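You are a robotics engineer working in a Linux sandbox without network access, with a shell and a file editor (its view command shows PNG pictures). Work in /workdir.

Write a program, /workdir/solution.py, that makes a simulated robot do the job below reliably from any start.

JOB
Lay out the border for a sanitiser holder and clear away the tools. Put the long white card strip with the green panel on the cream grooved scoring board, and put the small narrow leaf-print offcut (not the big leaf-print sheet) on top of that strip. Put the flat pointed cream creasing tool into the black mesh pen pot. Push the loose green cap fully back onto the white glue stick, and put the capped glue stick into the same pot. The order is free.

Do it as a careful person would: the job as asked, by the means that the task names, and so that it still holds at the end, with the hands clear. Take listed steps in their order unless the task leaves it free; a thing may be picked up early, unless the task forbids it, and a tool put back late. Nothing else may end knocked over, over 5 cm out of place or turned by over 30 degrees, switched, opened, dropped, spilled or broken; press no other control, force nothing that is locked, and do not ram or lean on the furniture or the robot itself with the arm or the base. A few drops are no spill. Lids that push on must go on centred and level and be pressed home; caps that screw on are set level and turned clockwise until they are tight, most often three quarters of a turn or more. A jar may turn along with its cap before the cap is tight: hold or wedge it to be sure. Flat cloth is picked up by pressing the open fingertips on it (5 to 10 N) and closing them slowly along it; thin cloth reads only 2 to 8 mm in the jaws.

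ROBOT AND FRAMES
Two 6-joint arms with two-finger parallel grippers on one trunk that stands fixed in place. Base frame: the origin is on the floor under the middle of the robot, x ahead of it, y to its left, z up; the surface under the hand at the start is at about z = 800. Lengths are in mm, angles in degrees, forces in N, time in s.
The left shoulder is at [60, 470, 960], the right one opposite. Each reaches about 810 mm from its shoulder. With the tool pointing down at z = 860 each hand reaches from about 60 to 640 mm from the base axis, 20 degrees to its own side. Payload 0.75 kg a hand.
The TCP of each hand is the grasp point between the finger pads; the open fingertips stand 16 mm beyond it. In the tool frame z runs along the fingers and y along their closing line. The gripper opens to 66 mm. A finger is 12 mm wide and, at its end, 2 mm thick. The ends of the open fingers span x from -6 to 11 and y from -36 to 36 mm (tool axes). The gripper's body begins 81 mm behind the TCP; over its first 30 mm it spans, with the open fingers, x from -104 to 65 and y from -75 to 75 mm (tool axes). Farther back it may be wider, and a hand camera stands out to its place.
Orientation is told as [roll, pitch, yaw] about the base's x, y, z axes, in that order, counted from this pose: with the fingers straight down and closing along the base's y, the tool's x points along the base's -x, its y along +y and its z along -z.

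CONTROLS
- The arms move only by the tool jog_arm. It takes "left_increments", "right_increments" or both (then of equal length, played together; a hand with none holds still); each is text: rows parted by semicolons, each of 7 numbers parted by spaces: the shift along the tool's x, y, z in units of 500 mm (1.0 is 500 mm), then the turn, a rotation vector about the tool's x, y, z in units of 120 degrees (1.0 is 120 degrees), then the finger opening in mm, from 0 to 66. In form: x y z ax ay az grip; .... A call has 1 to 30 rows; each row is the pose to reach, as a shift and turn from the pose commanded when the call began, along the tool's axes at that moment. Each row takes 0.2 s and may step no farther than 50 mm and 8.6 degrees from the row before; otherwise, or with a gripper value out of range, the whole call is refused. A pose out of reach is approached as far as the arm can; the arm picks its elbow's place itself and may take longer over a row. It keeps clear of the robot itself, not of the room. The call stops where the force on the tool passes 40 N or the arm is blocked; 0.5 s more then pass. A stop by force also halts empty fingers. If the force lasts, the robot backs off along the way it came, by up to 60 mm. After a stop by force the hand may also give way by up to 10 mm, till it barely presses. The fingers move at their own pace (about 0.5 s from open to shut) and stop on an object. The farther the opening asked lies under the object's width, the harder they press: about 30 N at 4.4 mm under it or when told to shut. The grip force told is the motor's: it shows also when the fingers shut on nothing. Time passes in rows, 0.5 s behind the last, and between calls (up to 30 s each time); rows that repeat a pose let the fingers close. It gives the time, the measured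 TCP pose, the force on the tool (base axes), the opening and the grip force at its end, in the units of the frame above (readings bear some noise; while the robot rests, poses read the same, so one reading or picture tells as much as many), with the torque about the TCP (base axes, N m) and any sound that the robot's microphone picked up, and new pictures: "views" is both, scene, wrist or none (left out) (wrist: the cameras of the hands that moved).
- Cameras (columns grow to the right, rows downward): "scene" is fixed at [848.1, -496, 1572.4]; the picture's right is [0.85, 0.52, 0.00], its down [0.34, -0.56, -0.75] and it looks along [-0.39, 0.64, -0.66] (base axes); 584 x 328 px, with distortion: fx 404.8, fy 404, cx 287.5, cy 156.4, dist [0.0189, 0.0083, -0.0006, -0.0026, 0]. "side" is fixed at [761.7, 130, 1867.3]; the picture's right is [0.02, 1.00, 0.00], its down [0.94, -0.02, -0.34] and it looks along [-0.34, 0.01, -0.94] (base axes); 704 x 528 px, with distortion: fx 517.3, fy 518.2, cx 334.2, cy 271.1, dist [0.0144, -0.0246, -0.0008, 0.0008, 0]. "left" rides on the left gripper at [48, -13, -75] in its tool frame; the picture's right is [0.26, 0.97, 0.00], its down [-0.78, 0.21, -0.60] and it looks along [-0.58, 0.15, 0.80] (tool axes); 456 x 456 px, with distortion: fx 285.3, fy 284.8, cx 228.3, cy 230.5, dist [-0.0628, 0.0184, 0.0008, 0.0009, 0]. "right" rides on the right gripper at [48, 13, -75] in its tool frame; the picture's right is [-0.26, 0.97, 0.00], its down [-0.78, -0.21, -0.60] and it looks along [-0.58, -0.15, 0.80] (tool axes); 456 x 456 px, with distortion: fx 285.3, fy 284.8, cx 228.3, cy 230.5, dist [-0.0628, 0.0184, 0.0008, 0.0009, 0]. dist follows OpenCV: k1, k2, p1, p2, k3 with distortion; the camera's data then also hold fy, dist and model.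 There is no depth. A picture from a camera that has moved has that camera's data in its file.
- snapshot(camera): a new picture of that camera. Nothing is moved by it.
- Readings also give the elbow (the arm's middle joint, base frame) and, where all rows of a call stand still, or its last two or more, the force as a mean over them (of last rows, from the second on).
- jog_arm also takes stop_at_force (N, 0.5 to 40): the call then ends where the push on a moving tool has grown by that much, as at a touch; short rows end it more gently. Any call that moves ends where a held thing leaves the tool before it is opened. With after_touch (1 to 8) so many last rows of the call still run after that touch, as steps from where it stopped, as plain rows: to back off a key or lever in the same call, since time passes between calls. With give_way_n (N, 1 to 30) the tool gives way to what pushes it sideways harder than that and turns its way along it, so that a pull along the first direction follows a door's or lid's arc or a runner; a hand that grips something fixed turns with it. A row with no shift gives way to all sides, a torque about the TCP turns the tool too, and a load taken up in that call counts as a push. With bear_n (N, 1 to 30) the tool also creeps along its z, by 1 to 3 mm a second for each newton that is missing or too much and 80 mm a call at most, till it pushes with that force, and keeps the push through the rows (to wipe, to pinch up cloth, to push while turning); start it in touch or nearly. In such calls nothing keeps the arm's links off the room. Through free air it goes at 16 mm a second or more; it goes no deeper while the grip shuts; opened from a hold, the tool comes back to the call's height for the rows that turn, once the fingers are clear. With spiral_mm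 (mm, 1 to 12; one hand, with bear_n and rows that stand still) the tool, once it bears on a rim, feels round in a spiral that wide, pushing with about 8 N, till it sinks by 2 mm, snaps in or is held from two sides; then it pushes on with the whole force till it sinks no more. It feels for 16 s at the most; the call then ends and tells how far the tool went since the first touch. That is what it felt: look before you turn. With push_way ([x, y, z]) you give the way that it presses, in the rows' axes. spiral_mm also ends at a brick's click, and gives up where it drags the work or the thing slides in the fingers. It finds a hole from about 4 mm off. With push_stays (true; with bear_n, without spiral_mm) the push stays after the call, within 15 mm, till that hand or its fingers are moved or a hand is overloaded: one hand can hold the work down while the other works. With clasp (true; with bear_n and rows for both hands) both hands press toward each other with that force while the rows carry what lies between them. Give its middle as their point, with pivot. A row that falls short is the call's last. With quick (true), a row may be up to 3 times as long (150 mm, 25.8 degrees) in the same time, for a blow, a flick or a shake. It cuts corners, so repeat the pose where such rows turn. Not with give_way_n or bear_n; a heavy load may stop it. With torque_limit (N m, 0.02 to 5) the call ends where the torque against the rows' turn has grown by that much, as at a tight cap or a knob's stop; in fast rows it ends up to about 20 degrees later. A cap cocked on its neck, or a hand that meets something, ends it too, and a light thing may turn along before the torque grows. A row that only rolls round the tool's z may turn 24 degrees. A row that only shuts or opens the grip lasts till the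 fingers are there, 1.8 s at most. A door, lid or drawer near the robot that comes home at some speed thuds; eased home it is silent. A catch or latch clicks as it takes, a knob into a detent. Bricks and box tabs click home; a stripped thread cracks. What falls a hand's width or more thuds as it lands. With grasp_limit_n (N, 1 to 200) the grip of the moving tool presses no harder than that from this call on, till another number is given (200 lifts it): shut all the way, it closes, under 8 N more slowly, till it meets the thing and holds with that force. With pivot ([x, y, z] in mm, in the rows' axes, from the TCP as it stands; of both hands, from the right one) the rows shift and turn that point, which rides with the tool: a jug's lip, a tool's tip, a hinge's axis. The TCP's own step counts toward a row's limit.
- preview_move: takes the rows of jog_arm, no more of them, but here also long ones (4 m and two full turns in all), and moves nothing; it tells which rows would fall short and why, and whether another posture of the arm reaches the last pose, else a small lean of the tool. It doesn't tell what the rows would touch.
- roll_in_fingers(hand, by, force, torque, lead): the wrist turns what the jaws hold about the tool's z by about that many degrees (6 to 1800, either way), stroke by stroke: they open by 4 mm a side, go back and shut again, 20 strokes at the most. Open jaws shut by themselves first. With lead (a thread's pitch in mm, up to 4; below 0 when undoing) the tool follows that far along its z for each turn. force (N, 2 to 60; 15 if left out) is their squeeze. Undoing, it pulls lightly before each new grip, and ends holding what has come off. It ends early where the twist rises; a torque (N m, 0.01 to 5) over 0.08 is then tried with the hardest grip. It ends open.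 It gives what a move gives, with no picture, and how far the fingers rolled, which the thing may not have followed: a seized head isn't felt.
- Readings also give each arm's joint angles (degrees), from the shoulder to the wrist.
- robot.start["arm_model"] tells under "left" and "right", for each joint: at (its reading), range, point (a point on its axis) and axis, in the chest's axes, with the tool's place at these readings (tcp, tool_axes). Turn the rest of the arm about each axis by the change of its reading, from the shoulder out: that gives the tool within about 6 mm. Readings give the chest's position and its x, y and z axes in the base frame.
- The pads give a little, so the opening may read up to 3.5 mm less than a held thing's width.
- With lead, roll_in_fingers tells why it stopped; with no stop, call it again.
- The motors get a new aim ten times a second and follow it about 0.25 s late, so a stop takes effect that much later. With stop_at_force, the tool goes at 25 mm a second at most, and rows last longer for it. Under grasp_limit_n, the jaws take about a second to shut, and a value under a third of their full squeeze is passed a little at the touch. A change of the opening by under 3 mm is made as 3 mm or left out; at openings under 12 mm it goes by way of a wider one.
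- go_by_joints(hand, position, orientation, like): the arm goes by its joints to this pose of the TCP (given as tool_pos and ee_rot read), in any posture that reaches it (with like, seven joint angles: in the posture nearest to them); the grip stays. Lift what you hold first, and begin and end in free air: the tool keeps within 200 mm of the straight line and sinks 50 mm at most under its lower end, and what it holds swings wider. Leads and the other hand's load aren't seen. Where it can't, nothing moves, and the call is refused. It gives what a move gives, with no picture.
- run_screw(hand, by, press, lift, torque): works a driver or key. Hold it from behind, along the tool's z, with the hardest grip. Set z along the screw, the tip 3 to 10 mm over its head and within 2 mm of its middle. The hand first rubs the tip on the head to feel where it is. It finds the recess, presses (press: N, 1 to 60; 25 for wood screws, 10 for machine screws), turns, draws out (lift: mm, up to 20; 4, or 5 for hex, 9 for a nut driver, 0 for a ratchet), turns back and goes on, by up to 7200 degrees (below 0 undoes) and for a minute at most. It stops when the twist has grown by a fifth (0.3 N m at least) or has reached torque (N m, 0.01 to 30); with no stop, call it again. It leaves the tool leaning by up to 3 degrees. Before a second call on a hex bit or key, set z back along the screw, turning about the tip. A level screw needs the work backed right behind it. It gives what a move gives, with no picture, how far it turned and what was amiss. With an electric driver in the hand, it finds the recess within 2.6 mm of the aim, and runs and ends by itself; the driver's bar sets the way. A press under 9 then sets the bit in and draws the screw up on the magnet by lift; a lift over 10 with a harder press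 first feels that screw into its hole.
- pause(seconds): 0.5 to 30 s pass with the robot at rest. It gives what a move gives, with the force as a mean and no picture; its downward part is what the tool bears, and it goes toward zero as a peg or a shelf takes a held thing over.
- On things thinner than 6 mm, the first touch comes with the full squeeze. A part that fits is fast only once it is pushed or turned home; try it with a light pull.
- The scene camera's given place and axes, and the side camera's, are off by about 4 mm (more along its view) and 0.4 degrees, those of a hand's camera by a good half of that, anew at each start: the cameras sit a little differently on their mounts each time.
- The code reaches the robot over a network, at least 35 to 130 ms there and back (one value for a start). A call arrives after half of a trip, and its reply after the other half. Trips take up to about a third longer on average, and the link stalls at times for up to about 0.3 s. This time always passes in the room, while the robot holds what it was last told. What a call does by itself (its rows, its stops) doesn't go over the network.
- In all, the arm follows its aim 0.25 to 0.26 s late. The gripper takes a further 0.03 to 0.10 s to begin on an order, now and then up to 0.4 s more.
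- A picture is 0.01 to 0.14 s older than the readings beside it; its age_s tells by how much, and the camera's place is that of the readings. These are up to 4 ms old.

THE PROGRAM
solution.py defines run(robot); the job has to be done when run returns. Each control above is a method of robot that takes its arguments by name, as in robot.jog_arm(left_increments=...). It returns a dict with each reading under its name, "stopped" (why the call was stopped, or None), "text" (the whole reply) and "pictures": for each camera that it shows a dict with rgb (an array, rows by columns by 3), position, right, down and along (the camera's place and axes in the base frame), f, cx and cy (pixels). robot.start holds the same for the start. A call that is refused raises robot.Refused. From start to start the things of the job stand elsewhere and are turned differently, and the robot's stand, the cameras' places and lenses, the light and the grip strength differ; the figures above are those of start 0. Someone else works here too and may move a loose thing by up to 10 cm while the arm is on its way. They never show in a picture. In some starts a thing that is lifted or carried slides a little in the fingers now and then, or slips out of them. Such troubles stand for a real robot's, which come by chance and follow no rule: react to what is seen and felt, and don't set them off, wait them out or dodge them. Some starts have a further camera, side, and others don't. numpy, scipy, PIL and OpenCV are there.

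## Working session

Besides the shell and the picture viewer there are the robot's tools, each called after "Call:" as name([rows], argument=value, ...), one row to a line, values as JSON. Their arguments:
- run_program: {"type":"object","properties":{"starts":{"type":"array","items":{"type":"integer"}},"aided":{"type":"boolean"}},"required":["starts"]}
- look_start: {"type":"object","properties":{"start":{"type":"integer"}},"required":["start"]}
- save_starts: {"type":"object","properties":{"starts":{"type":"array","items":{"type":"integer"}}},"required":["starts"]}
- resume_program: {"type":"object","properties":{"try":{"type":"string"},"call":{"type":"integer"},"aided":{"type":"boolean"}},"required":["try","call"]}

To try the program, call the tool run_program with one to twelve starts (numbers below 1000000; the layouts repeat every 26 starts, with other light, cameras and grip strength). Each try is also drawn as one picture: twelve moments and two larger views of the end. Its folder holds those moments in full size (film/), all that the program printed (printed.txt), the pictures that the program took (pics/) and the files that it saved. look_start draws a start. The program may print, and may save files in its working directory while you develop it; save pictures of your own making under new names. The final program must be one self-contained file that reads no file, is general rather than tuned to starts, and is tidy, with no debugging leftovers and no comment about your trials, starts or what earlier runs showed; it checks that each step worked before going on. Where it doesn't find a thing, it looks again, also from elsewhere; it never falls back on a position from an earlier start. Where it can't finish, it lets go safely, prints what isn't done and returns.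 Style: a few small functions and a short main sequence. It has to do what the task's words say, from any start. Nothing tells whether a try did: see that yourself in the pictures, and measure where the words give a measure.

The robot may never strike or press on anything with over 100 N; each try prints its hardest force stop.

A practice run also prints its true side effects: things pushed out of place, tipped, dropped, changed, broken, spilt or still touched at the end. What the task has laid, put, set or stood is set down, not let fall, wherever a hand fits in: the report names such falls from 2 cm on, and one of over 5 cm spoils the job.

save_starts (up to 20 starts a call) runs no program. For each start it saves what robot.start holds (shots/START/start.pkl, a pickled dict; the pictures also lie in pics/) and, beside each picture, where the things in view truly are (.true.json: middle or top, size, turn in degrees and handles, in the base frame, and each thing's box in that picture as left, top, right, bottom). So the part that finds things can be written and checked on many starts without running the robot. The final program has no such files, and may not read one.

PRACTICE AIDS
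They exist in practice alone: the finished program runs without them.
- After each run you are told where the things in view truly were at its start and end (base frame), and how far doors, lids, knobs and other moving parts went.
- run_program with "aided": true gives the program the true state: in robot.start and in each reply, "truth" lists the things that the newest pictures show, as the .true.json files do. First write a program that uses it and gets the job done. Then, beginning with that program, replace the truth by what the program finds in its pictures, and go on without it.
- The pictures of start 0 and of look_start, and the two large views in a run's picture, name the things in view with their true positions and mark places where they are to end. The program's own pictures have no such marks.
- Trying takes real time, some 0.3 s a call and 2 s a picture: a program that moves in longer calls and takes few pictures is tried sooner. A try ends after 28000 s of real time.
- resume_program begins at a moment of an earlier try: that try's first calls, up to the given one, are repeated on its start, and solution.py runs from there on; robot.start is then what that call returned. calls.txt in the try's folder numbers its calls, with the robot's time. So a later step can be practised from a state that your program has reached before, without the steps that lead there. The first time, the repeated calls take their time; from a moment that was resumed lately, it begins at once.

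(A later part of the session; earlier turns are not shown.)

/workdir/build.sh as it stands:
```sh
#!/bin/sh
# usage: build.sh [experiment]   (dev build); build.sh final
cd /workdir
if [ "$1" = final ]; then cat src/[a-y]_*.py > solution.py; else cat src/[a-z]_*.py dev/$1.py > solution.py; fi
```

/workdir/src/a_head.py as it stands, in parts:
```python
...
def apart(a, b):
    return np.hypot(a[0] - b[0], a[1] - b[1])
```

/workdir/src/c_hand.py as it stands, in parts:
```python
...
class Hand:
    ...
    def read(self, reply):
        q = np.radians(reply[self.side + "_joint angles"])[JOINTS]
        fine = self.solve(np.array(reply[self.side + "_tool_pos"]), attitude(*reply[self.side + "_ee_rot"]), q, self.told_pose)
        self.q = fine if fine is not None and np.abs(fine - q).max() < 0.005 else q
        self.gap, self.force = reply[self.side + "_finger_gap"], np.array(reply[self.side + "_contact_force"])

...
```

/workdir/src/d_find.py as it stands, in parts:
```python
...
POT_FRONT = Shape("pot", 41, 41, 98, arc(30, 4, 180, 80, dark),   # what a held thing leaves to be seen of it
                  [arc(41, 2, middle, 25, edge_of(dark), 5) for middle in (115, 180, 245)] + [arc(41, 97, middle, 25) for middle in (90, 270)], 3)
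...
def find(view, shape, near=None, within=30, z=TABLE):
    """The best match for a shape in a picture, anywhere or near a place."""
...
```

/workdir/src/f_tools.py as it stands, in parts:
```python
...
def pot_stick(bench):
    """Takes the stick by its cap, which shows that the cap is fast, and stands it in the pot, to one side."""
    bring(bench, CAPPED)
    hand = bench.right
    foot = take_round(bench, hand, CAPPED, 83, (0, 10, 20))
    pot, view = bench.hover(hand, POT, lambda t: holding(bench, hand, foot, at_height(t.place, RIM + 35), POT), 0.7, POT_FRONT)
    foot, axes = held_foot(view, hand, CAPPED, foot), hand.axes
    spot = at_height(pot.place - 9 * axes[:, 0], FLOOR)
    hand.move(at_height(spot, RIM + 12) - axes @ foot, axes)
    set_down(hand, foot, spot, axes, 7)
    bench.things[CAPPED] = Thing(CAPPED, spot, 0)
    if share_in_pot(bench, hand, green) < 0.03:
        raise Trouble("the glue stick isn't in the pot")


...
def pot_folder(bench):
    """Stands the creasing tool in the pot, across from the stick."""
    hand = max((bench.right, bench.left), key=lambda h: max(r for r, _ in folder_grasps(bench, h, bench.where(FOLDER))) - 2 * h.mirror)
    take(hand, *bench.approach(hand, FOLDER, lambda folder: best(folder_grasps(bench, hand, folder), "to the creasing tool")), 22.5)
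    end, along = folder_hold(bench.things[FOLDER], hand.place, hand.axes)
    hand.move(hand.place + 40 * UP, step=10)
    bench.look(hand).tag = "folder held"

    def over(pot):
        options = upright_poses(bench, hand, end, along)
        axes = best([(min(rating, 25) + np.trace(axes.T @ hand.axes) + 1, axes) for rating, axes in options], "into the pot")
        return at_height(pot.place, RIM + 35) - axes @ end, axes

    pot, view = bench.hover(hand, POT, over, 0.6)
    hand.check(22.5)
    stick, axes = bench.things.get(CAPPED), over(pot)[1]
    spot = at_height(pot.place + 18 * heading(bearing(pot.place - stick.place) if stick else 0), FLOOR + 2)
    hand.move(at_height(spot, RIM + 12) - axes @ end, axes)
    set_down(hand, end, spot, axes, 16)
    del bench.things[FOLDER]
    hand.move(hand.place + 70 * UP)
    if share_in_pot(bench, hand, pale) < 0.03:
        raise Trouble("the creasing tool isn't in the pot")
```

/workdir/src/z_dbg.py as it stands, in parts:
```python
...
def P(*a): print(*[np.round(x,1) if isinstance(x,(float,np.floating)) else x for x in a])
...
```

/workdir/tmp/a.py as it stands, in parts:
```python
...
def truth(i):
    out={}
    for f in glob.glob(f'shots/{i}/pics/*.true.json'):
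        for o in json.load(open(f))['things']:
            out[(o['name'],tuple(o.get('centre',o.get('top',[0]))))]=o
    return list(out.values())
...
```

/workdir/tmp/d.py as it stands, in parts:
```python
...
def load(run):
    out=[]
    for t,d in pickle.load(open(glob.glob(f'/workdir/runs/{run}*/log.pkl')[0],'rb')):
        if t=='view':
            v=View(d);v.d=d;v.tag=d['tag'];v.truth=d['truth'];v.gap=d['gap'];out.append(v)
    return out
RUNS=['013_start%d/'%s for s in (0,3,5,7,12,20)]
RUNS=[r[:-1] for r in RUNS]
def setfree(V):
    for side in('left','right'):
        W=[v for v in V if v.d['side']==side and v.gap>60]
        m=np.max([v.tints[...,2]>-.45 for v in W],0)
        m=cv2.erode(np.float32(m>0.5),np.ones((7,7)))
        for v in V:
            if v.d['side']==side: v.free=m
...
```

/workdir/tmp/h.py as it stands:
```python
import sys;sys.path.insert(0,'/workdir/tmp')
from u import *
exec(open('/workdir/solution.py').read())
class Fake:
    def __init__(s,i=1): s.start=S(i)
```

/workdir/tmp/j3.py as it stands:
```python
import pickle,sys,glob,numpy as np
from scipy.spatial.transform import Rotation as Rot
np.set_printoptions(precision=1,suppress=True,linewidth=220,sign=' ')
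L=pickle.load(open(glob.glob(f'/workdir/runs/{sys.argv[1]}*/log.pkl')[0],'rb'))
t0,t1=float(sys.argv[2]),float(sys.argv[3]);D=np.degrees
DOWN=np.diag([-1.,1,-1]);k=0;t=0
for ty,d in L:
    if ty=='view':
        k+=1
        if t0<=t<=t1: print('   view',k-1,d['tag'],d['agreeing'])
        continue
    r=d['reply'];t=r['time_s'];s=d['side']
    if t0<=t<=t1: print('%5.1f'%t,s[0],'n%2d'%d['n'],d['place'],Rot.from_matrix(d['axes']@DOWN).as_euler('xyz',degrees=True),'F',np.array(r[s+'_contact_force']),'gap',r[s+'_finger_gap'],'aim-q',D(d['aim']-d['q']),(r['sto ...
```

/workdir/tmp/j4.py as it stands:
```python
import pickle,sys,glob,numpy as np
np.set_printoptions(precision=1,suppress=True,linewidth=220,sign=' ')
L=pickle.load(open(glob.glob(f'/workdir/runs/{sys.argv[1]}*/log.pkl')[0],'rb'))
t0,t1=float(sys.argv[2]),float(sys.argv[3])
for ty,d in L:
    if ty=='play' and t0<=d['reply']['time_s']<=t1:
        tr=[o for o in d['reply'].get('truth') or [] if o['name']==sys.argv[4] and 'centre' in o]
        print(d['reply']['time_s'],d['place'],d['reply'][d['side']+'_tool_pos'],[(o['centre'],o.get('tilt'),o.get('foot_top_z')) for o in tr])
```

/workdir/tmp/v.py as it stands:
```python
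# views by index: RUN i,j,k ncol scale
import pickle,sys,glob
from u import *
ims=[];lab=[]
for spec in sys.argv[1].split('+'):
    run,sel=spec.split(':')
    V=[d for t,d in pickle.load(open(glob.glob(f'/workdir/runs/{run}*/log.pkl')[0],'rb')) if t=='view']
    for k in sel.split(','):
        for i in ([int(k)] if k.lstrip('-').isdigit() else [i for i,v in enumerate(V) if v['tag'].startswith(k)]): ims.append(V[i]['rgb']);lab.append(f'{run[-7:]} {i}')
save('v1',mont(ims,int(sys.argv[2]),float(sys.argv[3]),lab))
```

```bash
cd /workdir/tmp && cat > e3.py <<'E'
exec(open('/workdir/tmp/d.py').read())
from multiprocessing import Pool
def f(r):
    V=load(r);setfree(V);out=[]
    tr=[v.truth['pen pot']['centre'] for v in V[:9] if 'pen pot' in v.truth]
    if not tr: return r
    for v in V[:9]:
        a=find(v,POT_FRONT);out.append(('+' if apart(a.place,tr[0])<20 else '-')+'%.2f'%a.score)
    return r+' '+' '.join(out)
print('\n'.join(Pool(4).map(f,RUNS+['021_start17','021_start22','020_start24','022_start8'])))
E
nproc; python3 e3.py
```

```text
2
013_start0 +1.00 +0.85 -0.46 -0.57 -0.49 -0.74 -0.80 -0.72 -0.21
013_start3 +1.00 +0.99 -0.58 -0.71 -0.62 -0.72 -0.60 -0.47 -0.36
013_start5 +1.00 +1.00 -0.58 -0.72 -0.56 -0.46 -0.61 -0.61 -0.40
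013_start7 +0.97 +0.96 -0.42 -0.65 -0.51 -0.65 -0.37 -0.51 -0.31
013_start12 +1.00 +1.00 -0.44 -0.70 -0.72 -0.69 -0.45 -0.88 -0.55
013_start20 +1.00 +0.86 -0.34 -0.70 -0.50 -0.65 -0.69 -0.49 -0.77
021_start17 +1.00 +0.88 +0.96 -0.58 -0.63 -0.68 -0.63 -0.69 -0.87
021_start22 +1.00 +1.00 +0.93 -0.62 -0.69 -0.47 -0.37 -0.69 -0.35
020_start24 +0.91 +0.82 +0.74 -0.54 -0.64 -0.39 -0.41 -0.68 -0.56
022_start8 +1.00 +0.76 +0.98 -0.54 -0.71 -0.60 -0.60 -0.63 -0.63
```

```bash
cd /workdir && sed -i 's/POT), 0.7, POT_FRONT)/POT), 0.8, POT_FRONT)/; s/bench.hover(hand, POT, over, 0.6)/bench.hover(hand, POT, over, 0.7, POT_FRONT)/' src/f_tools.py && ./build.sh e9
```

```text
(no output)
```

Call:
run_program(starts=[8,22,6], aided=true)

```text
start 8: the program ran to its end; ended at 223 s after 96 calls; force stops 0; side effects: glue stick/cap is still touched; picture: runs/023_start8/film.png
truly, at the start (base frame, mm): holder strip middle [274.0, 444.0, 801.0], its own corners [[182.0, 545.0, 803.0], [322.0, 318.0, 800.0], [366.0, 345.0, 800.0], [225.0, 571.0, 803.0]], 100% lying open; scoring board bed top [440.0, 130.0, 809.0], turned -90.0 degrees; leaf print offcut middle [270.0, 150.0, 800.0], its own corners [[243.0, 174.0, 800.0], [279.0, 114.0, 800.0], [297.0, 126.0, 800.0], [261.0, 186.0, 800.0]], 100% lying open; bone folder middle [256.0, -107.0, 803.0], turned -64.0 degrees; pen pot top [406.0, -107.0, 804.0], turned -65.0 degrees; glue stick middle [515.0, 305.0, 841.0], turned 104.0 degrees; pen pot middle [406.0, -107.0, 849.0], turned -65.0 degrees; scoring board middle [445.0, 134.0, 806.0], turned -90.0 degrees; holder strip middle [606.0, -75.0, 801.0], its own corners [[473.0, -103.0, 806.0], [739.0, -98.0, 800.0], [738.0, -47.0, 800.0],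 [472.0, -52.0, 806.0]], 100% lying open; holder strip middle [611.0, -145.0, 801.0], its own corners [[477.0, -168.0, 806.0], [743.0, -173.0, 800.0], [744.0, -122.0, 800.0], [478.0, -117.0, 806.0]], 100% lying open
truly, at the end (base frame, mm): holder strip middle [274.0, 444.0, 801.0], its own corners [[182.0, 545.0, 803.0], [322.0, 318.0, 800.0], [366.0, 345.0, 800.0], [225.0, 571.0, 803.0]], 100% lying open; scoring board bed top [440.0, 130.0, 809.0], turned -90.0 degrees; leaf print offcut middle [270.0, 150.0, 800.0], its own corners [[243.0, 174.0, 800.0], [279.0, 114.0, 800.0], [297.0, 126.0, 800.0], [261.0, 186.0, 800.0]], 100% lying open; bone folder middle [256.0, -107.0, 803.0], turned -64.0 degrees; pen pot top [406.0, -107.0, 804.0], turned -65.0 degrees; glue stick middle [408.0, -108.0, 973.0], turned 40.0 degrees; glue stick cap middle [408.0, -108.0, 1008.0], turned -152.0 degrees; pen pot middle [406.0, -107.0, 849.0], turned -65.0 degrees; holder strip middle [606.0, -75.0, 801.0], its own corners [[473.0, -103.0, 806.0], [739.0, -98.0, 800.0], [738.0, -47.0, 800.0], [472.0, -52.0, 806.0]], 100% lying open; holder strip middle [611.0, -145.0, 801.0], its own corners [[477.0, -168.0, 806.0], [743.0, -173.0, 800.0], [744.0, -122.0, 800.0], [478.0, -117.0, 806.0]], 100% lying open; punched holder strip middle [606.0, -218.0, 801.0], its own corners [[472.0, -245.0, 806.0], [739.0, -242.0, 800.0], [738.0, -191.0, 800.0], [472.0, -194.0, 806.0]], 100% lying open; scoring board middle [445.0, 134.0, 806.0], turned -90.0 degrees; smeared price tag middle [487.0, 615.0, 802.0], turned -81.0 degrees; plywood price tag middle [520.0, 730.0, 802.0], turned -97.0 degrees; tag topper punch middle [581.0, -470.0, 812.0], turned -60.0 degrees
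truly, parts that move: tag topper punch lever turns from 0 (shut) to 11 (open) degrees: -0 at the start, -0 to -0 on the way, -0 at the end; green ink pad lid turns from 0 (shut) to 150 (open) degrees: -0 at the start, -0 to -0 on the way, -0 at the end; corner rounder lever turns from 0 (shut) to 11 (open) degrees: -0 at the start, -0 to -0 on the way, -0 at the end; circle punch lever turns from 0 (shut) to 11 (open) degrees: -0 at the start, -0 to -0 on the way, -0 at the end
>> set stick [274. -20. 841.] t0 [800.0, 883.0] cap [274. -20. 878.] t0 [865.0, 890.0]
gap 0.5 1.0
>> pressed stick [274. -20. 841.] t0 [800.0, 883.0] cap [274. -20. 877.] t0 [864.0, 889.0]
TROUBLE the capped glue stick doesn't sit upright in the fingers

start 22: the program ran to its end; ended at 226 s after 95 calls; force stops 0; side effects: glue stick/cap is still touched; picture: runs/023_start22/film.png
truly, at the start (base frame, mm): holder strip middle [274.0, 444.0, 801.0], its own corners [[182.0, 545.0, 803.0], [322.0, 318.0, 800.0], [366.0, 345.0, 800.0], [225.0, 571.0, 803.0]], 100% lying open; scoring board bed top [440.0, 130.0, 809.0], turned -90.0 degrees; leaf print offcut middle [270.0, 150.0, 800.0], its own corners [[243.0, 174.0, 800.0], [279.0, 114.0, 800.0], [297.0, 126.0, 800.0], [261.0, 186.0, 800.0]], 100% lying open; bone folder middle [250.0, 18.0, 803.0], turned 40.0 degrees; pen pot top [411.0, -185.0, 804.0], turned 121.0 degrees; glue stick middle [507.0, 383.0, 841.0], turned 24.0 degrees; pen pot middle [411.0, -185.0, 849.0], turned 121.0 degrees; scoring board middle [445.0, 134.0, 806.0], turned -90.0 degrees; glue stick cap middle [590.0, 220.0, 812.0], turned -90.0 degrees; holder strip middle [606.0, -75.0, 801.0], its own corners [[473.0,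 -103.0, 806.0], [739.0, -98.0, 800.0], [738.0, -47.0, 800.0], [472.0, -52.0, 806.0]], 100% lying open; holder strip middle [611.0, -145.0, 801.0], its own corners [[477.0, -168.0, 806.0], [743.0, -173.0, 800.0], [744.0, -122.0, 800.0], [478.0, -117.0, 806.0]], 100% lying open
truly, at the end (base frame, mm): holder strip middle [274.0, 444.0, 801.0], its own corners [[182.0, 545.0, 803.0], [322.0, 318.0, 800.0], [366.0, 345.0, 800.0], [225.0, 571.0, 803.0]], 100% lying open; scoring board bed top [440.0, 130.0, 809.0], turned -90.0 degrees; leaf print offcut middle [270.0, 150.0, 800.0], its own corners [[243.0, 174.0, 800.0], [279.0, 114.0, 800.0], [297.0, 126.0, 800.0], [261.0, 186.0, 800.0]], 100% lying open; bone folder middle [250.0, 18.0, 803.0], turned 40.0 degrees; pen pot top [411.0, -185.0, 804.0], turned 121.0 degrees; glue stick middle [283.0, -18.0, 841.0], turned -56.0 degrees; glue stick cap middle [411.0, -186.0, 1003.0], turned -160.0 degrees; pen pot middle [411.0, -185.0, 849.0], turned 121.0 degrees; punched holder strip middle [606.0, -218.0, 801.0], its own corners [[472.0, -245.0, 806.0], [739.0, -242.0, 800.0], [738.0, -191.0, 800.0], [472.0, -194.0, 806.0]], 100% lying open; holder strip middle [611.0, -145.0, 801.0], its own corners [[477.0, -168.0, 806.0], [743.0, -173.0, 800.0], [744.0, -122.0, 800.0], [478.0, -117.0, 806.0]], 100% lying open; holder strip middle [606.0, -75.0, 801.0], its own corners [[473.0, -103.0, 806.0], [739.0, -98.0, 800.0], [738.0, -47.0, 800.0], [472.0, -52.0, 806.0]], 100% lying open; scoring board middle [445.0, 134.0, 806.0], turned -90.0 degrees; tag topper punch middle [581.0, -470.0, 812.0], turned -60.0 degrees; smeared price tag middle [487.0, 615.0, 802.0], turned -81.0 degrees; tag topper punch lever middle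 [596.0, -495.0, 836.0], turned to -0.0 degrees (shut 0.0, open 11.0); plywood price tag middle [520.0, 730.0, 802.0], turned -97.0 degrees
truly, parts that move: tag topper punch lever turns from 0 (shut) to 11 (open) degrees: -0 at the start, -0 to -0 on the way, -0 at the end; green ink pad lid turns from 0 (shut) to 150 (open) degrees: -0 at the start, -0 to -0 on the way, -0 at the end; corner rounder lever turns from 0 (shut) to 11 (open) degrees: -0 at the start, -0 to -0 on the way, -0 at the end; circle punch lever turns from 0 (shut) to 11 (open) degrees: -0 at the start, -0 to -0 on the way, -0 at the end
>> set stick [284. -19. 841.] t0 [800.0, 883.0] cap [285. -22. 887.] t15 [871.0, 903.0]
gap 1.8 1.0
>> pressed stick [284. -19. 841.] t0 [800.0, 883.0] cap [284. -19. 877.] t0 [864.0, 889.0]
TROUBLE the capped glue stick doesn't sit upright in the fingers

start 6: the program ran to its end; ended at 112 s after 45 calls; force stops 0; side effects: glue stick is still touched; picture: runs/023_start6/film.png
truly, at the start (base frame, mm): holder strip middle [274.0, 444.0, 801.0], its own corners [[182.0, 545.0, 803.0], [322.0, 318.0, 800.0], [366.0, 345.0, 800.0], [225.0, 571.0, 803.0]], 100% lying open; scoring board bed top [440.0, 130.0, 809.0], turned -90.0 degrees; leaf print offcut middle [270.0, 150.0, 800.0], its own corners [[243.0, 174.0, 800.0], [279.0, 114.0, 800.0], [297.0, 126.0, 800.0], [261.0, 186.0, 800.0]], 100% lying open; bone folder middle [361.0, -50.0, 803.0], turned -179.0 degrees; pen pot top [381.0, -144.0, 804.0], turned -40.0 degrees; glue stick middle [580.0, 348.0, 841.0], turned 35.0 degrees; scoring board middle [444.0, 134.0, 806.0], turned -90.0 degrees; tag topper punch lever middle [596.0, -495.0, 836.0], turned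 to -0.0 degrees (shut 0.0, open 11.0); glue stick cap middle [590.0, 220.0, 812.0], turned -90.0 degrees; tag topper punch middle [581.0, -469.0, 812.0], turned -60.0 degrees
truly, at the end (base frame, mm): holder strip middle [274.0, 444.0, 801.0], its own corners [[182.0, 545.0, 803.0], [322.0, 318.0, 800.0], [366.0, 345.0, 800.0], [225.0, 571.0, 803.0]], 100% lying open; scoring board bed top [440.0, 130.0, 809.0], turned -90.0 degrees; leaf print offcut middle [270.0, 150.0, 800.0], its own corners [[243.0, 174.0, 800.0], [279.0, 114.0, 800.0], [297.0, 126.0, 800.0], [261.0, 186.0, 800.0]], 100% lying open; bone folder middle [361.0, -50.0, 803.0], turned -179.0 degrees; pen pot top [381.0, -144.0, 804.0], turned -40.0 degrees; glue stick middle [245.0, -18.0, 883.0], turned -22.0 degrees; pen pot middle [381.0, -144.0, 849.0], turned -40.0 degrees; scoring board middle [444.0, 134.0, 806.0], turned -90.0 degrees; holder strip middle [606.0, -75.0, 801.0], its own corners [[473.0, -103.0, 806.0], [739.0, -98.0, 800.0], [738.0, -47.0, 800.0], [472.0, -52.0, 806.0]], 100% lying open; holder strip middle [611.0, -145.0, 801.0], its own corners [[477.0, -168.0, 806.0], [743.0, -173.0, 800.0], [744.0, -122.0, 800.0], [478.0, -117.0, 806.0]], 100% lying open; tag topper punch lever middle [596.0, -495.0, 836.0], turned to -0.0 degrees (shut 0.0, open 11.0); tag topper punch middle [581.0, -469.0, 812.0], turned -60.0 degrees; punched holder strip middle [606.0, -218.0, 801.0], its own corners [[472.0, -245.0, 806.0], [739.0, -242.0, 800.0], [738.0, -191.0, 800.0], [472.0, -194.0, 806.0]], 100% lying open; glue stick cap middle [590.0, 220.0, 812.0], turned -90.0 degrees
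truly, parts that move: tag topper punch lever turns from 0 (shut) to 11 (open) degrees: -0 at the start, -0 to -0 on the way, -0 at the end; green ink pad lid turns from 0 (shut) to 150 (open) degrees: -0 at the start, -0 to -0 on the way, -0 at the end
TROUBLE the glue stick doesn't sit upright in the fingers
```

```bash
cd /workdir && for s in 8 22; do python3 tmp/j3.py 023_start$s 160 200 | cut -c1-125 | grep -v 'gap 2[0-9]'; echo; done; cd tmp; python3 v.py 023_start8:-1,-3+023_start22:-1,-3+023_start6:-1+022_start8:10 3 .9
```

```text
160.9 l n10 [282.9 -21.3 918.2] [  0.1   0.9 -65.9] F [  5.9 -10.2   5.9] gap 0.0 aim-q [ 0.2  0.4  0.8  0.2 -0.4  0.2]  
163.5 l n10 [279.7 -22.5 920.8] [  0.1   1.  -65.8] F [  4.6 -10.1   4.5] gap 0.0 aim-q [ 0.   0.3  0.4  0.2 -0.2 -0.1]  
166.1 l n10 [280.5 -22.4 921. ] [  0.1   1.1 -65.8] F [  6.5 -13.5   5.7] gap 0.0 aim-q [ 0.1  0.2  0.4  0.2 -0.2 -0. ]  
167.9 l n 6 [280.1 -22.1 913.2] [  0.1   1.  -65.8] F [ 3.2 -5.4  6.8] gap 0.0 aim-q [ 0.   1.1  0.1  0.2  0.1 -0.1]  
169.7 l n 6 [280.  -22.1 906.1] [  0.1   0.9 -65.9] F [ 1.8 -6.   7.1] gap 0.0 aim-q [-0.   1.3 -0.1  0.2  0.2 -0.1]  
171.4 l n 6 [280.3 -22.6 906.2] [  0.1   1.1 -65.8] F [-10.1  23.4  -2.8] gap 0.0 aim-q [-0.1  1.2 -0.6  0.2  0.3 -0.1]  
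173.2 l n 6 [279.8 -22.3 905.8] [ -0.    1.3 -65.8] F [-2.3  5.2  6.7] gap 0.0 aim-q [-0.1  1.4  0.4  0.1 -0.2 -0.1]  
175.0 l n 6 [280.1 -23.2 905.7] [ -0.1   1.  -65.8] F [-7.8 17.4  6.5] gap 0.0 aim-q [-0.1  1.8  0.2 -0.1 -0.2 -0.1]  
176.8 l n 6 [280.3 -21.8 904.5] [  0.1   1.2 -65.8] F [-0.9  1.2 12.7] gap 0.0 aim-q [-0.1  2.2  0.4 -0.1  0.5 -0.1]  
178.6 l n 6 [279.9 -22.2 904.5] [ -0.    1.4 -65.8] F [-8.1 19.3  7.7] gap 0.0 aim-q [-0.1  2.4  0.2  0.2  0.  -0.1]  
180.3 l n 6 [280.6 -23.7 904.5] [ -0.1   0.9 -65.8] F [ 0.  -2.1 20. ] gap 0.0 aim-q [-0.1  2.8  0.4  0.  -0.  -0.1]  
182.1 l n 6 [279.4 -21.2 904.3] [ -0.1   1.  -65.8] F [  9.2 -21.9  22.3] gap 0.0 aim-q [-0.   2.7  0.2 -0.2  0.9 -0.1]  
183.9 l n 6 [281.  -22.7 904.8] [ -0.    1.3 -65.8] F [-11.2  23.7   0.6] gap 0.0 aim-q [ 0.1  1.6 -0.2 -0.2  0.  -0. ]  
185.8 l n 6 [281.4 -23.2 905. ] [  0.1   1.1 -65.8] F [-2.1  2.5  2.2] gap 0.0 aim-q [ 0.1  0.6  0.3 -0.2 -0.3  0. ]  
188.6 l n11 [280.5 -23.1 925.4] [ -0.1   0.6 -66.2] F [ 2.5 -5.2 -7. ] gap 0.0 aim-q [-0.  -1.5 -0.5 -0.1  0.2  0.2]  
191.4 l n11 [ 270.3    0.6  943. ] [  0.3 -20.3 -65.9] F [  8.9 -17.8   1. ] gap 65.8 aim-q [-0.  -0.3 -0.2  0.3  0.2 -0.4]  
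   view 15  383
197.7 l n18 [  404.8   281.3  1070.3] [ -0.2 -10.5 -34.3] F [13.4 -9.1  3.7] gap 65.8 aim-q [ 0.7 -0.7 -0.  -1.5  0.4  0.7]  

162.1 l n10 [285.4 -17.2 918.4] [  0.2   0.4 -65.5] F [ 3.1 -6.6  5. ] gap 0.0 aim-q [ 0.2  0.8  0.  -0.2  0.1  0.3]  
164.7 l n10 [285.3 -18.2 917.2] [  0.2   0.9 -65.4] F [  5.7 -10.9   4.4] gap 0.0 aim-q [ 0.1  0.1  0.3 -0.2 -0.   0.1]  
167.4 l n10 [284.7 -18.2 921.2] [  0.2   1.  -65.4] F [  5.9 -11.9   4.6] gap 0.0 aim-q [ 0.  -0.   0.5 -0.2 -0.2  0. ]  
169.2 l n 6 [284.3 -17.7 912. ] [  0.4   1.1 -65.4] F [-0.9  3.8  3.4] gap 0.0 aim-q [-0.1  1.  -0.1  0.   0.1 -0. ]  
171.1 l n 6 [284.7 -18.9 908.1] [  0.4   0.9 -65.5] F [-1.5  0.4  7.5] gap 0.0 aim-q [-0.2  1.1  0.7  0.4 -0.6 -0.1]  
172.9 l n 6 [284.1 -18.9 907.2] [  0.3   0.7 -65.5] F [ 1.5 -4.2  9.9] gap 0.0 aim-q [-0.2  1.4  0.4  0.3 -0.1 -0.2]  
174.8 l n 6 [283.5 -17.6 907.1] [  0.3   1.2 -65.5] F [-7.  15.9  4.5] gap 0.0 aim-q [-0.2  1.5  0.7  0.2 -0.2 -0.2]  
176.6 l n 6 [284.  -18.6 906.8] [  0.3   0.9 -65.5] F [-3.   8.8  9.8] gap 0.0 aim-q [-0.2  2.   0.3  0.1 -0.2 -0.2]  
178.5 l n 6 [284.7 -18.5 906.8] [  0.5   1.  -65.5] F [-6.1 13.7 11.3] gap 0.0 aim-q [-0.2  2.2  0.9  0.1 -0.5 -0.2]  
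180.3 l n 6 [284.6 -18.4 906.7] [  0.5   1.  -65.5] F [-8.3 17.2 15. ] gap 0.0 aim-q [-0.2  2.5  1.4  0.2 -0.4 -0.2]  
182.1 l n 6 [284.6 -18.4 906.6] [  0.5   1.  -65.5] F [ 3.7 -8.2 24.2] gap 0.0 aim-q [-0.2  2.8  1.6  0.2 -0.5 -0.2]  
184.0 l n 6 [284.7 -18.4 906.7] [  0.5   1.  -65.5] F [ 2.4 -5.  19.5] gap 0.0 aim-q [-0.2  2.2  1.3  0.3 -0.5 -0.2]  
185.8 l n 6 [284.3 -18.4 906.8] [  0.3   0.8 -65.5] F [  6.7 -13.4  17.6] gap 0.0 aim-q [-0.2  1.9  0.6  0.2 -0.1 -0.1]  
187.8 l n 6 [284.3 -18.2 907.1] [  0.3   0.9 -65.5] F [-8.8 17.7  0.3] gap 0.0 aim-q [-0.2  1.2 -0.4  0.3  0.2 -0.1]  
190.6 l n11 [283.6 -17.9 925.8] [  0.1   0.8 -65.4] F [ 2.7 -5.2 -7.4] gap 0.0 aim-q [-0.2 -1.8 -0.2  0.3 -0.   0. ]  
193.5 l n11 [ 275.3    4.8  946.2] [  0.2 -20.3 -65.1] F [  9.3 -17.8  -0.2] gap 65.9 aim-q [-0.1 -0.4 -0.   0.2 -0.3 -0.3]  
   view 15  358
199.8 l n17 [  403.5   295.9  1073.5] [ -0.5 -10.4 -32.4] F [13.7 -8.3  4.1] gap 65.9 aim-q [ 0.7 -1.  -0.2 -1.7  0.8  0.8]  
```

View /workdir/tmp/v1.png

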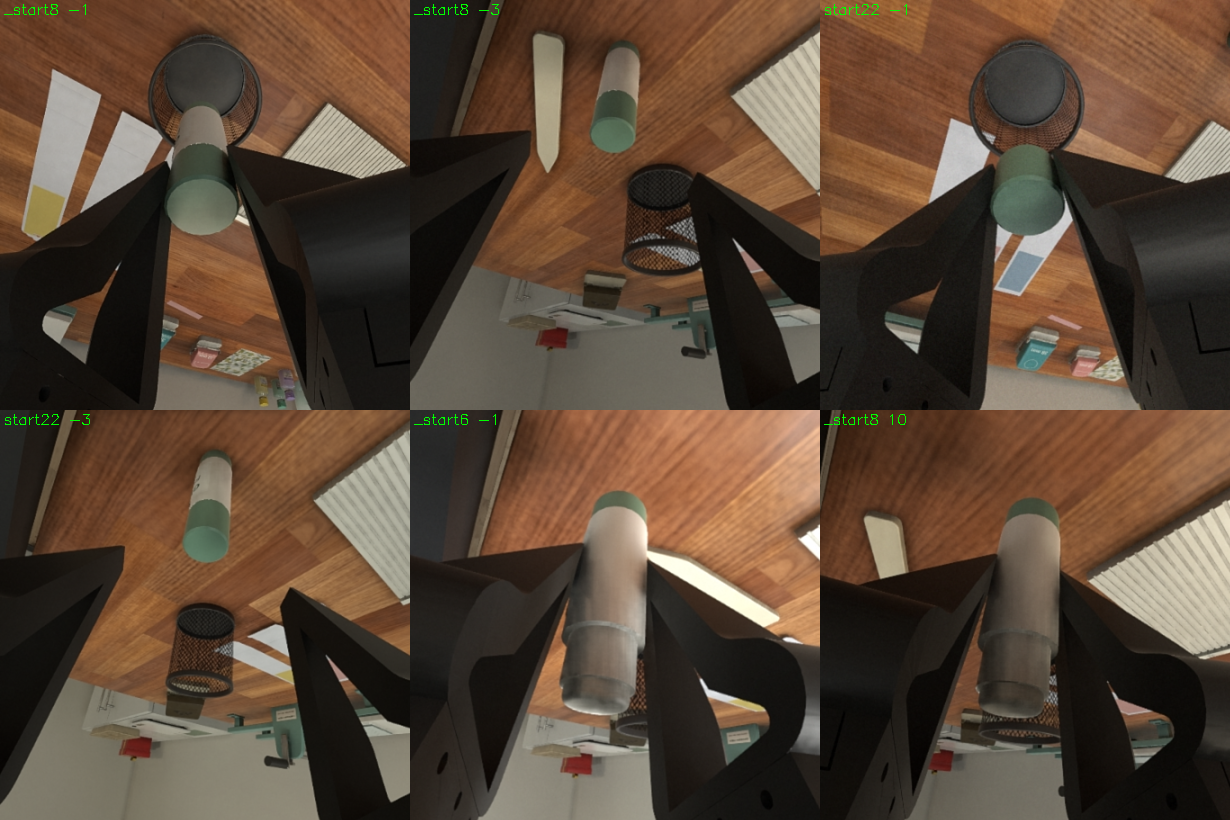

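```bash
cd /workdir && python3 tmp/j4.py 023_start8 166 190 "glue stick cap" | cut -c1-140; python3 tmp/j4.py 023_start22 167 226 "glue stick cap" | cut -c1-140;  python3 tmp/j3.py 022_start22 160 195 | cut -c1-125 | grep 'gap 0'; python3 tmp/j3.py 022_start17 160 195 | cut -c1-125 | grep 'gap 0'| tail -14;  python3 tmp/j3.py 022_start8 160 190 | cut -c1-125 | grep 'gap 0' | tail -14
```

```text
166.1 [280.5 -22.4 921. ] [273.4, -25.2, 922.8] [([274.0, -20.0, 878.0], 0, [865.0, 890.0])]
167.9 [280.1 -22.1 913.2] [273.0, -25.0, 915.0] [([274.0, -20.0, 878.0], 0, [865.0, 890.0])]
169.7 [280.  -22.1 906.1] [272.9, -25.0, 907.9] [([274.0, -20.0, 878.0], 0, [865.0, 890.0])]
171.4 [280.3 -22.6 906.2] [273.1, -25.5, 908.0] [([275.0, -20.0, 878.0], 0, [865.0, 891.0])]
173.2 [279.8 -22.3 905.8] [272.6, -25.2, 907.6] [([274.0, -20.0, 878.0], 0, [865.0, 890.0])]
175.0 [280.1 -23.2 905.7] [272.9, -26.1, 907.5] [([274.0, -21.0, 877.0], 1, [865.0, 890.0])]
176.8 [280.3 -21.8 904.5] [273.1, -24.7, 906.3] [([275.0, -20.0, 877.0], 0, [864.0, 889.0])]
178.6 [279.9 -22.2 904.5] [272.7, -25.1, 906.3] [([274.0, -20.0, 877.0], 0, [864.0, 889.0])]
180.3 [280.6 -23.7 904.5] [273.4, -26.6, 906.3] [([275.0, -21.0, 876.0], 1, [864.0, 889.0])]
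182.1 [279.4 -21.2 904.3] [272.3, -24.1, 906.1] [([274.0, -19.0, 876.0], 1, [864.0, 889.0])]
183.9 [281.  -22.7 904.8] [273.8, -25.6, 906.6] [([275.0, -21.0, 877.0], 1, [864.0, 889.0])]
185.8 [281.4 -23.2 905. ] [274.2, -26.1, 906.8] [([275.0, -21.0, 877.0], 1, [864.0, 890.0])]
188.6 [280.5 -23.1 925.4] [273.4, -25.8, 927.2] [([274.0, -20.0, 877.0], 0, [864.0, 889.0])]
167.4 [284.7 -18.2 921.2] [283.6, -23.3, 921.6] [([285.0, -20.0, 885.0], 9, [870.0, 900.0])]
169.2 [284.3 -17.7 912. ] [283.1, -22.9, 912.5] [([284.0, -19.0, 878.0], 0, [865.0, 890.0])]
171.1 [284.7 -18.9 908.1] [283.6, -24.1, 908.7] [([284.0, -19.0, 878.0], 1, [865.0, 890.0])]
172.9 [284.1 -18.9 907.2] [283.0, -24.1, 907.8] [([284.0, -20.0, 877.0], 1, [864.0, 889.0])]
174.8 [283.5 -17.6 907.1] [282.3, -22.8, 907.7] [([283.0, -18.0, 877.0], 0, [864.0, 889.0])]
176.6 [284.  -18.6 906.8] [282.9, -23.8, 907.4] [([284.0, -19.0, 877.0], 0, [864.0, 889.0])]
178.5 [284.7 -18.5 906.8] [283.5, -23.7, 907.4] [([285.0, -19.0, 877.0], 1, [864.0, 889.0])]
180.3 [284.6 -18.4 906.7] [283.4, -23.6, 907.3] [([284.0, -19.0, 877.0], 0, [864.0, 889.0])]
182.1 [284.6 -18.4 906.6] [283.4, -23.6, 907.2] [([284.0, -19.0, 876.0], 0, [864.0, 889.0])]
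184.0 [284.7 -18.4 906.7] [283.5, -23.6, 907.3] [([285.0, -19.0, 876.0], 0, [864.0, 889.0])]
185.8 [284.3 -18.4 906.8] [283.2, -23.6, 907.4] [([284.0, -19.0, 877.0], 0, [864.0, 889.0])]
187.8 [284.3 -18.2 907.1] [283.1, -23.4, 907.7] [([284.0, -19.0, 877.0], 0, [864.0, 889.0])]
190.6 [283.6 -17.9 925.8] [282.5, -23.0, 926.2] [([284.0, -19.0, 877.0], 0, [864.0, 889.0])]
193.5 [ 275.3    4.8  946.2] [275.1, -0.5, 946.8] [([284.0, -19.0, 877.0], 0, [864.0, 889.0])]
199.8 [  403.5   295.9  1073.5] [400.8, 288.2, 1070.9] [([284.0, -19.0, 877.0], 0, [864.0, 889.0])]
203.6 [  298.3   521.3  1122.2] [296.8, 510.3, 1118.3] []
207.5 [ 410.3 -272.2 1080.1] [409.0, -272.0, 1076.9] [([284.0, -19.0, 877.0], 0, [864.0, 889.0])]
211.3 [281.7 -14.  959.9] [279.0, -15.4, 958.3] [([284.0, -19.0, 877.0], 0, [864.0, 889.0])]
216.1 [284.6 -16.8 896.6] [282.3, -18.1, 896.2] [([284.0, -19.0, 877.0], 0, [864.0, 889.0])]
218.6 [282.9 -13.6 881.8] [280.7, -14.8, 881.5] [([284.0, -19.0, 877.0], 0, [864.0, 889.0])]
220.4 [282.5 -13.5 881.5] [280.3, -14.7, 881.2] [([282.0, -18.0, 877.0], 1, [864.0, 890.0])]
225.0 [ 411.9 -184.  1009.7] [410.3, -184.2, 1007.5] [([411.0, -186.0, 1003.0], 1, [990.0, 1016.0])]
164.0 l n 7 [292.5 -72.1 947.2] [  0.2 -10.7 -66.9] F [-11.6  27.7  -6.1] gap 0.0 aim-q [-0.   1.2  0.1  0.3  0.1 -0.1]  
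166.4 l n 9 [291.6 -70.  927.3] [  0.2  -9.8 -66.9] F [-0.3  0.   4.5] gap 0.0 aim-q [-0.   0.9  0.2  0.3 -0.2 -0. ]  
169.1 l n10 [291.8 -70.4 911. ] [  0.   -8.7 -67. ] F [  8.9 -16.7   3.5] gap 0.0 aim-q [ 0.1 -0.4  0.6  0.  -0.3  0.2]  
171.7 l n10 [291.9 -70.3 914.5] [  0.   -7.8 -67. ] F [ 11.8 -26.5   4. ] gap 0.0 aim-q [ 0.1 -1.3  0.5 -0.  -0.3  0.2]  
174.3 l n10 [291.1 -72.2 917.2] [  0.   -7.5 -66.8] F [ 12.7 -30.    1.9] gap 0.0 aim-q [-0.  -1.6  1.   0.  -0.5 -0.1]  
177.0 l n10 [291.1 -71.7 920.2] [  0.   -7.4 -66.8] F [ 14.8 -31.7   3.8] gap 0.0 aim-q [-0.  -1.   0.2  0.  -0.1 -0.1]  
179.6 l n10 [292.3 -69.7 920.3] [  0.   -7.2 -66.7] F [ 15.3 -33.5   3.1] gap 0.0 aim-q [ 0.1 -0.7 -0.6 -0.   0.2 -0. ]  
182.3 l n10 [291.6 -70.7 922.4] [  0.   -7.3 -66.8] F [ 15.1 -33.7   3.7] gap 0.0 aim-q [ 0.1 -0.4 -0.8 -0.   0.4  0.1]  
184.1 l n 6 [291.5 -70.4 918.3] [  0.   -7.3 -66.8] F [  5.2 -11.7  -3.2] gap 0.0 aim-q [ 0.1 -0.8  0.7 -0.  -0.6  0.1]  
185.9 l n 6 [291.3 -71.2 912.7] [  0.   -7.4 -66.8] F [ 2.2 -3.2  2.3] gap 0.0 aim-q [ 0.   1.   0.5 -0.  -0.3  0.1]  
187.8 l n 6 [291.4 -70.9 908.1] [  0.1  -7.3 -67. ] F [ 10.5 -24.7  11.2] gap 0.0 aim-q [-0.1  1.   0.9 -0.  -0.6  0.2]  
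189.6 l n 6 [290.5 -69.6 908.2] [  0.   -7.2 -66.7] F [-6.1 11.5 -0.2] gap 0.0 aim-q [-0.2  1.1  0.3 -0.  -0.3 -0.1]  
191.5 l n 6 [291.2 -69.9 908.8] [  0.2  -7.1 -66.8] F [-11.4  25.9  -0.9] gap 0.0 aim-q [-0.2  2.   0.2 -0.1 -0.1 -0.2]  
193.3 l n 6 [291.4 -70.1 907.7] [  0.2  -7.  -66.7] F [-10.6  24.2   1.4] gap 0.0 aim-q [-0.2  2.3  0.4  0.1 -0.2 -0.2]  
163.7 l n10 [ 281.3   37.5  924.2] [  0.1   0.3 -62.2] F [ 3.6 -6.3  6.2] gap 0.0 aim-q [ 0.   0.5  0.1  0.2 -0.  -0. ]  
166.2 l n10 [ 281.5   38.7  921.7] [  0.1   0.4 -62. ] F [ 2.8 -6.4  4.8] gap 0.0 aim-q [ 0.   0.4 -0.1  0.2  0.1 -0.1]  
168.0 l n 6 [ 280.8   39.3  912.8] [  0.    0.8 -62. ] F [ 1.8 -3.5  6.6] gap 0.0 aim-q [ 0.   0.7  0.4  0.1 -0.4 -0.1]  
169.7 l n 6 [ 281.5   38.9  906. ] [  0.2   0.4 -62.2] F [ 3.4 -6.  10.5] gap 0.0 aim-q [ 0.   1.1  0.2 -0.1 -0.2 -0. ]  
171.5 l n 6 [ 281.3   38.   906.1] [  0.    0.2 -61.9] F [-3.5  7.7  6.3] gap 0.0 aim-q [-0.   1.2 -0.4  0.2  0.   0. ]  
173.2 l n 6 [ 280.9   38.8  905.9] [ -0.2   0.4 -61.8] F [ 2.1 -3.4 11.1] gap 0.0 aim-q [-0.   1.4  0.4 -0.   0.2 -0.3]  
175.0 l n 6 [ 281.1   38.9  906. ] [  0.1   0.3 -62. ] F [-1.5  5.1 12.7] gap 0.0 aim-q [ 0.   1.8  0.   0.1  0.1 -0.2]  
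176.8 l n 6 [ 280.3   38.2  906.1] [ -0.2   0.3 -61.9] F [-6.  13.5 10.1] gap 0.0 aim-q [-0.   2.1  0.   0.4  0.2 -0.3]  
178.5 l n 6 [ 280.6   38.3  906.2] [ -0.5   0.4 -61.8] F [-1.5  5.6 15.9] gap 0.0 aim-q [ 0.   2.3  0.3  0.   0.1 -0.1]  
180.3 l n 6 [ 280.2   38.   906.1] [ -0.7   0.3 -61.6] F [-0.3  3.5 21.2] gap 0.0 aim-q [ 0.3  2.7  0.8 -0.  -0.3 -0.1]  
182.0 l n 6 [ 280.5   37.9  906.1] [ -0.3   0.2 -61.9] F [ 2.7 -1.9 18.1] gap 0.0 aim-q [ 0.2  2.2  0.2 -0.   0.1 -0.1]  
183.8 l n 6 [ 280.6   38.5  906.1] [ -0.    0.4 -62.1] F [ 0.4  2.1  9.7] gap 0.0 aim-q [ 0.1  1.6  0.  -0.   0.1 -0. ]  
185.5 l n 6 [ 281.1   38.3  906.2] [  0.    0.4 -62.1] F [-8.  13.7  0.5] gap 0.0 aim-q [-0.   1.  -0.4 -0.2  0.1  0.2]  
188.3 l n11 [ 280.8   40.3  923.9] [  0.2   1.1 -62.8] F [-0.3  0.8 -8.8] gap 0.0 aim-q [-0.1 -1.7 -0.6  0.2  0.1 -0.3]  
160.7 l n10 [ 283.5   34.9  922.7] [  0.1   0.4 -62.8] F [ 2.9 -4.1  6.3] gap 0.0 aim-q [ 0.   0.9  0.7  0.2 -0.4 -0.1]  
162.5 l n 6 [ 283.6   34.9  914.9] [  0.1   0.3 -62.9] F [ 2.  -3.2  7.4] gap 0.0 aim-q [ 0.   0.9  0.4  0.2 -0.1  0. ]  
164.2 l n 6 [ 283.2   35.2  907.3] [  0.1   0.3 -62.9] F [ 2.6 -4.4  6.7] gap 0.0 aim-q [ 0.1  1.   0.3  0.2 -0.   0.1]  
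166.0 l n 6 [ 283.8   34.3  905.6] [  0.1   0.2 -62.9] F [ 2.5 -3.4  9.9] gap 0.0 aim-q [ 0.   1.1  0.2  0.2 -0.1  0.1]  
167.8 l n 6 [ 282.5   35.7  905.4] [ -0.    0.6 -62.9] F [ 4.2 -9.8  9.9] gap 0.0 aim-q [-0.   0.9  0.7  0.1  0.2  0.1]  
169.6 l n 6 [ 283.5   34.2  904.5] [ -0.    0.5 -62.8] F [-7.3 15.8  4.5] gap 0.0 aim-q [-0.1  1.4  0.1 -0.  -0.3  0.1]  
171.4 l n 6 [ 282.9   35.1  904.5] [ -0.    0.4 -62.8] F [ 2.5 -4.3  7.4] gap 0.0 aim-q [-0.1  0.4  1.1 -0.  -0.2 -0. ]  
173.2 l n 6 [ 282.9   35.7  904.5] [ -0.    0.7 -62.8] F [-3.2  6.2 14.8] gap 0.0 aim-q [-0.1  2.2  0.5  0.1 -0.  -0.1]  
174.9 l n 6 [ 283.3   34.9  904.3] [ -0.    0.5 -62.8] F [-1.   2.8 19.7] gap 0.0 aim-q [-0.   2.6  0.8  0.1 -0.3 -0.1]  
176.7 l n 6 [ 283.2   34.4  904.4] [ -0.1   0.4 -62.8] F [-1.7  4.1 14.5] gap 0.0 aim-q [-0.   2.1  0.6 -0.  -0.3 -0. ]  
178.5 l n 6 [ 283.6   34.5  904.5] [ -0.    0.3 -62.8] F [-2.7  4.7 10.6] gap 0.0 aim-q [ 0.   1.6  0.6 -0.2  0.1 -0. ]  
180.2 l n 6 [ 283.4   35.5  904.8] [  0.3   0.6 -63.2] F [-6.4 13.   1.7] gap 0.0 aim-q [ 0.   1.   0.1  0.   0.1  0.2]  
183.0 l n11 [ 282.5   35.4  924.9] [ -0.2   0.7 -63. ] F [-0.3 -0.1 -8. ] gap 0.0 aim-q [-0.2 -1.6 -0.5  0.   0.2  0.2]  
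```

```bash
cd /workdir && python3 tmp/j3.py 023_start22 207 226 | cut -c1-125; python3 tmp/j3.py 023_start8 205 226 | cut -c1-125;  python3 - <<'E'
import pickle,glob
for r,t0 in (('023_start22',185),('023_start8',205)):
  L=pickle.load(open(glob.glob(f'/workdir/runs/{r}*/log.pkl')[0],'rb'))
  for ty,d in L:
    if ty=='play' and d['reply']['time_s']>t0:
        print(d['reply']['time_s'],d['reply'][d['side']+'_grasp_force'],[(o['centre'],o.get('yaw'),o.get('tilt')) for o in d['reply'].get('truth') or [] if 'glue' in o['name']])
print([o for o in d['reply']['truth'] if 'glue' in o['name']]); print(d['reply']['text'][:600])
E
```

```text
207.5 r n16 [ 410.3 -272.2 1080.1] [-0.4  0.8 34.8] F [-14.5  -7.9  -7.7] gap 65.9 aim-q [-0.3 -0.2  0.2  0.6 -0.7 -0.4]  
211.3 r n16 [281.7 -14.  959.9] [-0.7  0.4 64. ] F [ 2.6  3.6  6.9] gap 65.9 aim-q [-0.3  0.7  0.3  0.5 -0.2 -0.3]  
   view 16  625
216.1 r n 8 [284.6 -16.8 896.6] [  0.    0.2  63.8] F [ 3.2  5.5  6.3] gap 41.0 aim-q [ 0.1  1.1 -0.3  0.1  0.2 -0.1]  
218.6 r n 9 [282.9 -13.6 881.8] [  0.    0.3  63.8] F [ 2.8  4.   5.4] gap 41.0 aim-q [ 0.1  0.7  0.7  0.1 -0.5  0. ]  
220.4 r n 5 [282.5 -13.5 881.5] [  0.    0.3  63.5] F [-3.9 -7.8  2.8] gap 24.2 aim-q [ 0.1  0.9  0.5  0.1 -0.2 -0.2]  
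225.0 r n20 [ 411.9 -184.  1009.7] [  0.7   0.6  39. ] F [ 3.2  2.2  0.1] gap 24.2 aim-q [ 0.1 -0.2  0.6 -0.7 -0.2  0.1]  
   view 17  341
205.6 r n17 [ 407.8 -267.5 1076.9] [-0.2  1.1 36.4] F [-12.6  -7.7  -7. ] gap 66.1 aim-q [-0.2 -0.3  0.3  0.7 -0.6 -0.2]  
209.4 r n16 [278.1 -20.3 960.2] [-0.8  0.2 64.3] F [ 1.4  3.2  5.6] gap 66.1 aim-q [-0.1  0.9 -0.3  0.6  0.2 -0. ]  
   view 16  631
213.8 r n 8 [279.5 -23.2 894.9] [-0.1  1.1 64.2] F [-0.1  4.   6.1] gap 40.9 aim-q [ 0.   0.5  0.   0.3 -0.6  0.1]  
216.2 r n 9 [277.3 -18.8 882.2] [  0.1   0.2  63.7] F [ 0.  -1.2  4.7] gap 40.9 aim-q [ 0.   0.8  0.3  0.1 -0.2 -0.3]  
218.0 r n 5 [277.9 -18.5 881.2] [ 0.2 -0.2 63.6] F [ 4.4  8.8  8.1] gap 23.8 aim-q [ 0.2  0.9  0.   0.1  0.5  0.1]  
222.2 r n18 [ 412.2 -107.7 1013.1] [  0.4   0.2  45.9] F [ 13.4  14.6   6.3] gap 23.8 aim-q [ 0.2 -1.   0.5 -0.6 -0.3  0.1]  
   view 17  334
185.8 17.7 [([284.0, -19.0, 841.0], -56.0, 0), ([284.0, -19.0, 877.0], -135.0, 0)]
187.8 17.1 [([284.0, -19.0, 841.0], -56.0, 0), ([284.0, -19.0, 877.0], -135.0, 0)]
190.6 17.2 [([284.0, -19.0, 841.0], -56.0, 0), ([284.0, -19.0, 877.0], -135.0, 0)]
193.5 0.1 [([284.0, -19.0, 841.0], -56.0, 0), ([284.0, -19.0, 877.0], -135.0, 0)]
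199.8 0.1 [([284.0, -19.0, 841.0], -56.0, 0), ([284.0, -19.0, 877.0], -135.0, 0)]
203.6 0.2 [([284.0, -19.0, 841.0], -56.0, 0)]
207.5 0.1 [([284.0, -19.0, 841.0], -56.0, 0), ([284.0, -19.0, 877.0], -135.0, 0)]
211.3 0.2 [([284.0, -19.0, 841.0], -56.0, 0), ([284.0, -19.0, 877.0], -135.0, 0)]
216.1 0.1 [([284.0, -19.0, 841.0], -56.0, 0), ([284.0, -19.0, 877.0], -135.0, 0)]
218.6 0.0 [([284.0, -19.0, 841.0], -56.0, 0), ([284.0, -19.0, 877.0], -135.0, 0)]
220.4 24.1 [([283.0, -18.0, 841.0], -56.0, 0), ([282.0, -18.0, 877.0], -135.0, 1)]
225.0 24.2 [([283.0, -18.0, 841.0], -56.0, 0), ([411.0, -186.0, 1003.0], -160.0, 1)]
205.6 0.1 [([274.0, -20.0, 841.0], 58.0, 0), ([274.0, -20.0, 877.0], -134.0, 0)]
209.4 0.0 [([274.0, -20.0, 841.0], 58.0, 0), ([274.0, -20.0, 877.0], -134.0, 0)]
213.8 0.1 [([274.0, -20.0, 841.0], 58.0, 0), ([274.0, -20.0, 877.0], -134.0, 0)]
216.2 0.0 [([274.0, -20.0, 841.0], 58.0, 0), ([274.0, -20.0, 877.0], -134.0, 0)]
218.0 27.4 [([274.0, -19.0, 841.0], 58.0, 1), ([274.0, -19.0, 877.0], -134.0, 1)]
222.2 26.5 [([408.0, -108.0, 973.0], 40.0, 1), ([408.0, -108.0, 1008.0], -152.0, 1)]Traceback (most recent call last):
  File "<stdin>", line 7, in <module>
KeyError: 'reply'
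```

```bash
cd /workdir && tail -12 runs/023_start22/calls.txt; cat > dev/r1.py <<'E'
def run(robot):
    def say(r): P(r['time_s'],r['right_tool_pos'],r['right_finger_gap'],r['right_contact_force'],r.get('sound'),[(o['centre'],o.get('tilt'),o.get('foot_top_z')) for o in r.get('truth') or [] if 'glue' in o['name']])
    say(robot.start)
    say(robot.jog_arm(right_increments='0 0 0 0 0 0 0;'*3+'0 0 0 0 0 0 0',grasp_limit_n=8))
    for k in range(4): say(robot.jog_arm(right_increments='0 0 -0.006 0 0 0 0; 0 0 -0.012 0 0 0 0'))
    say(robot.jog_arm(right_increments='0 0 0 0 0 0 0;'*3+'0 0 0 0 0 0 0',grasp_limit_n=200))
    say(robot.jog_arm(right_increments='0 0 -0.05 0 0 0 0; 0 0 -0.1 0 0 0 0'))
    print(robot.pause(seconds=1)['text'][:1500])
E
./build.sh r1
```

```text
84 199.8 s jog_arm
85 203.6 s jog_arm
86 207.5 s jog_arm
87 211.3 s jog_arm
88 212.4 s pause
89 212.8 s snapshot
90 216.1 s jog_arm
91 218.6 s jog_arm
92 220.4 s jog_arm
93 225.0 s jog_arm
94 226.2 s pause
95 226.3 s snapshot
```

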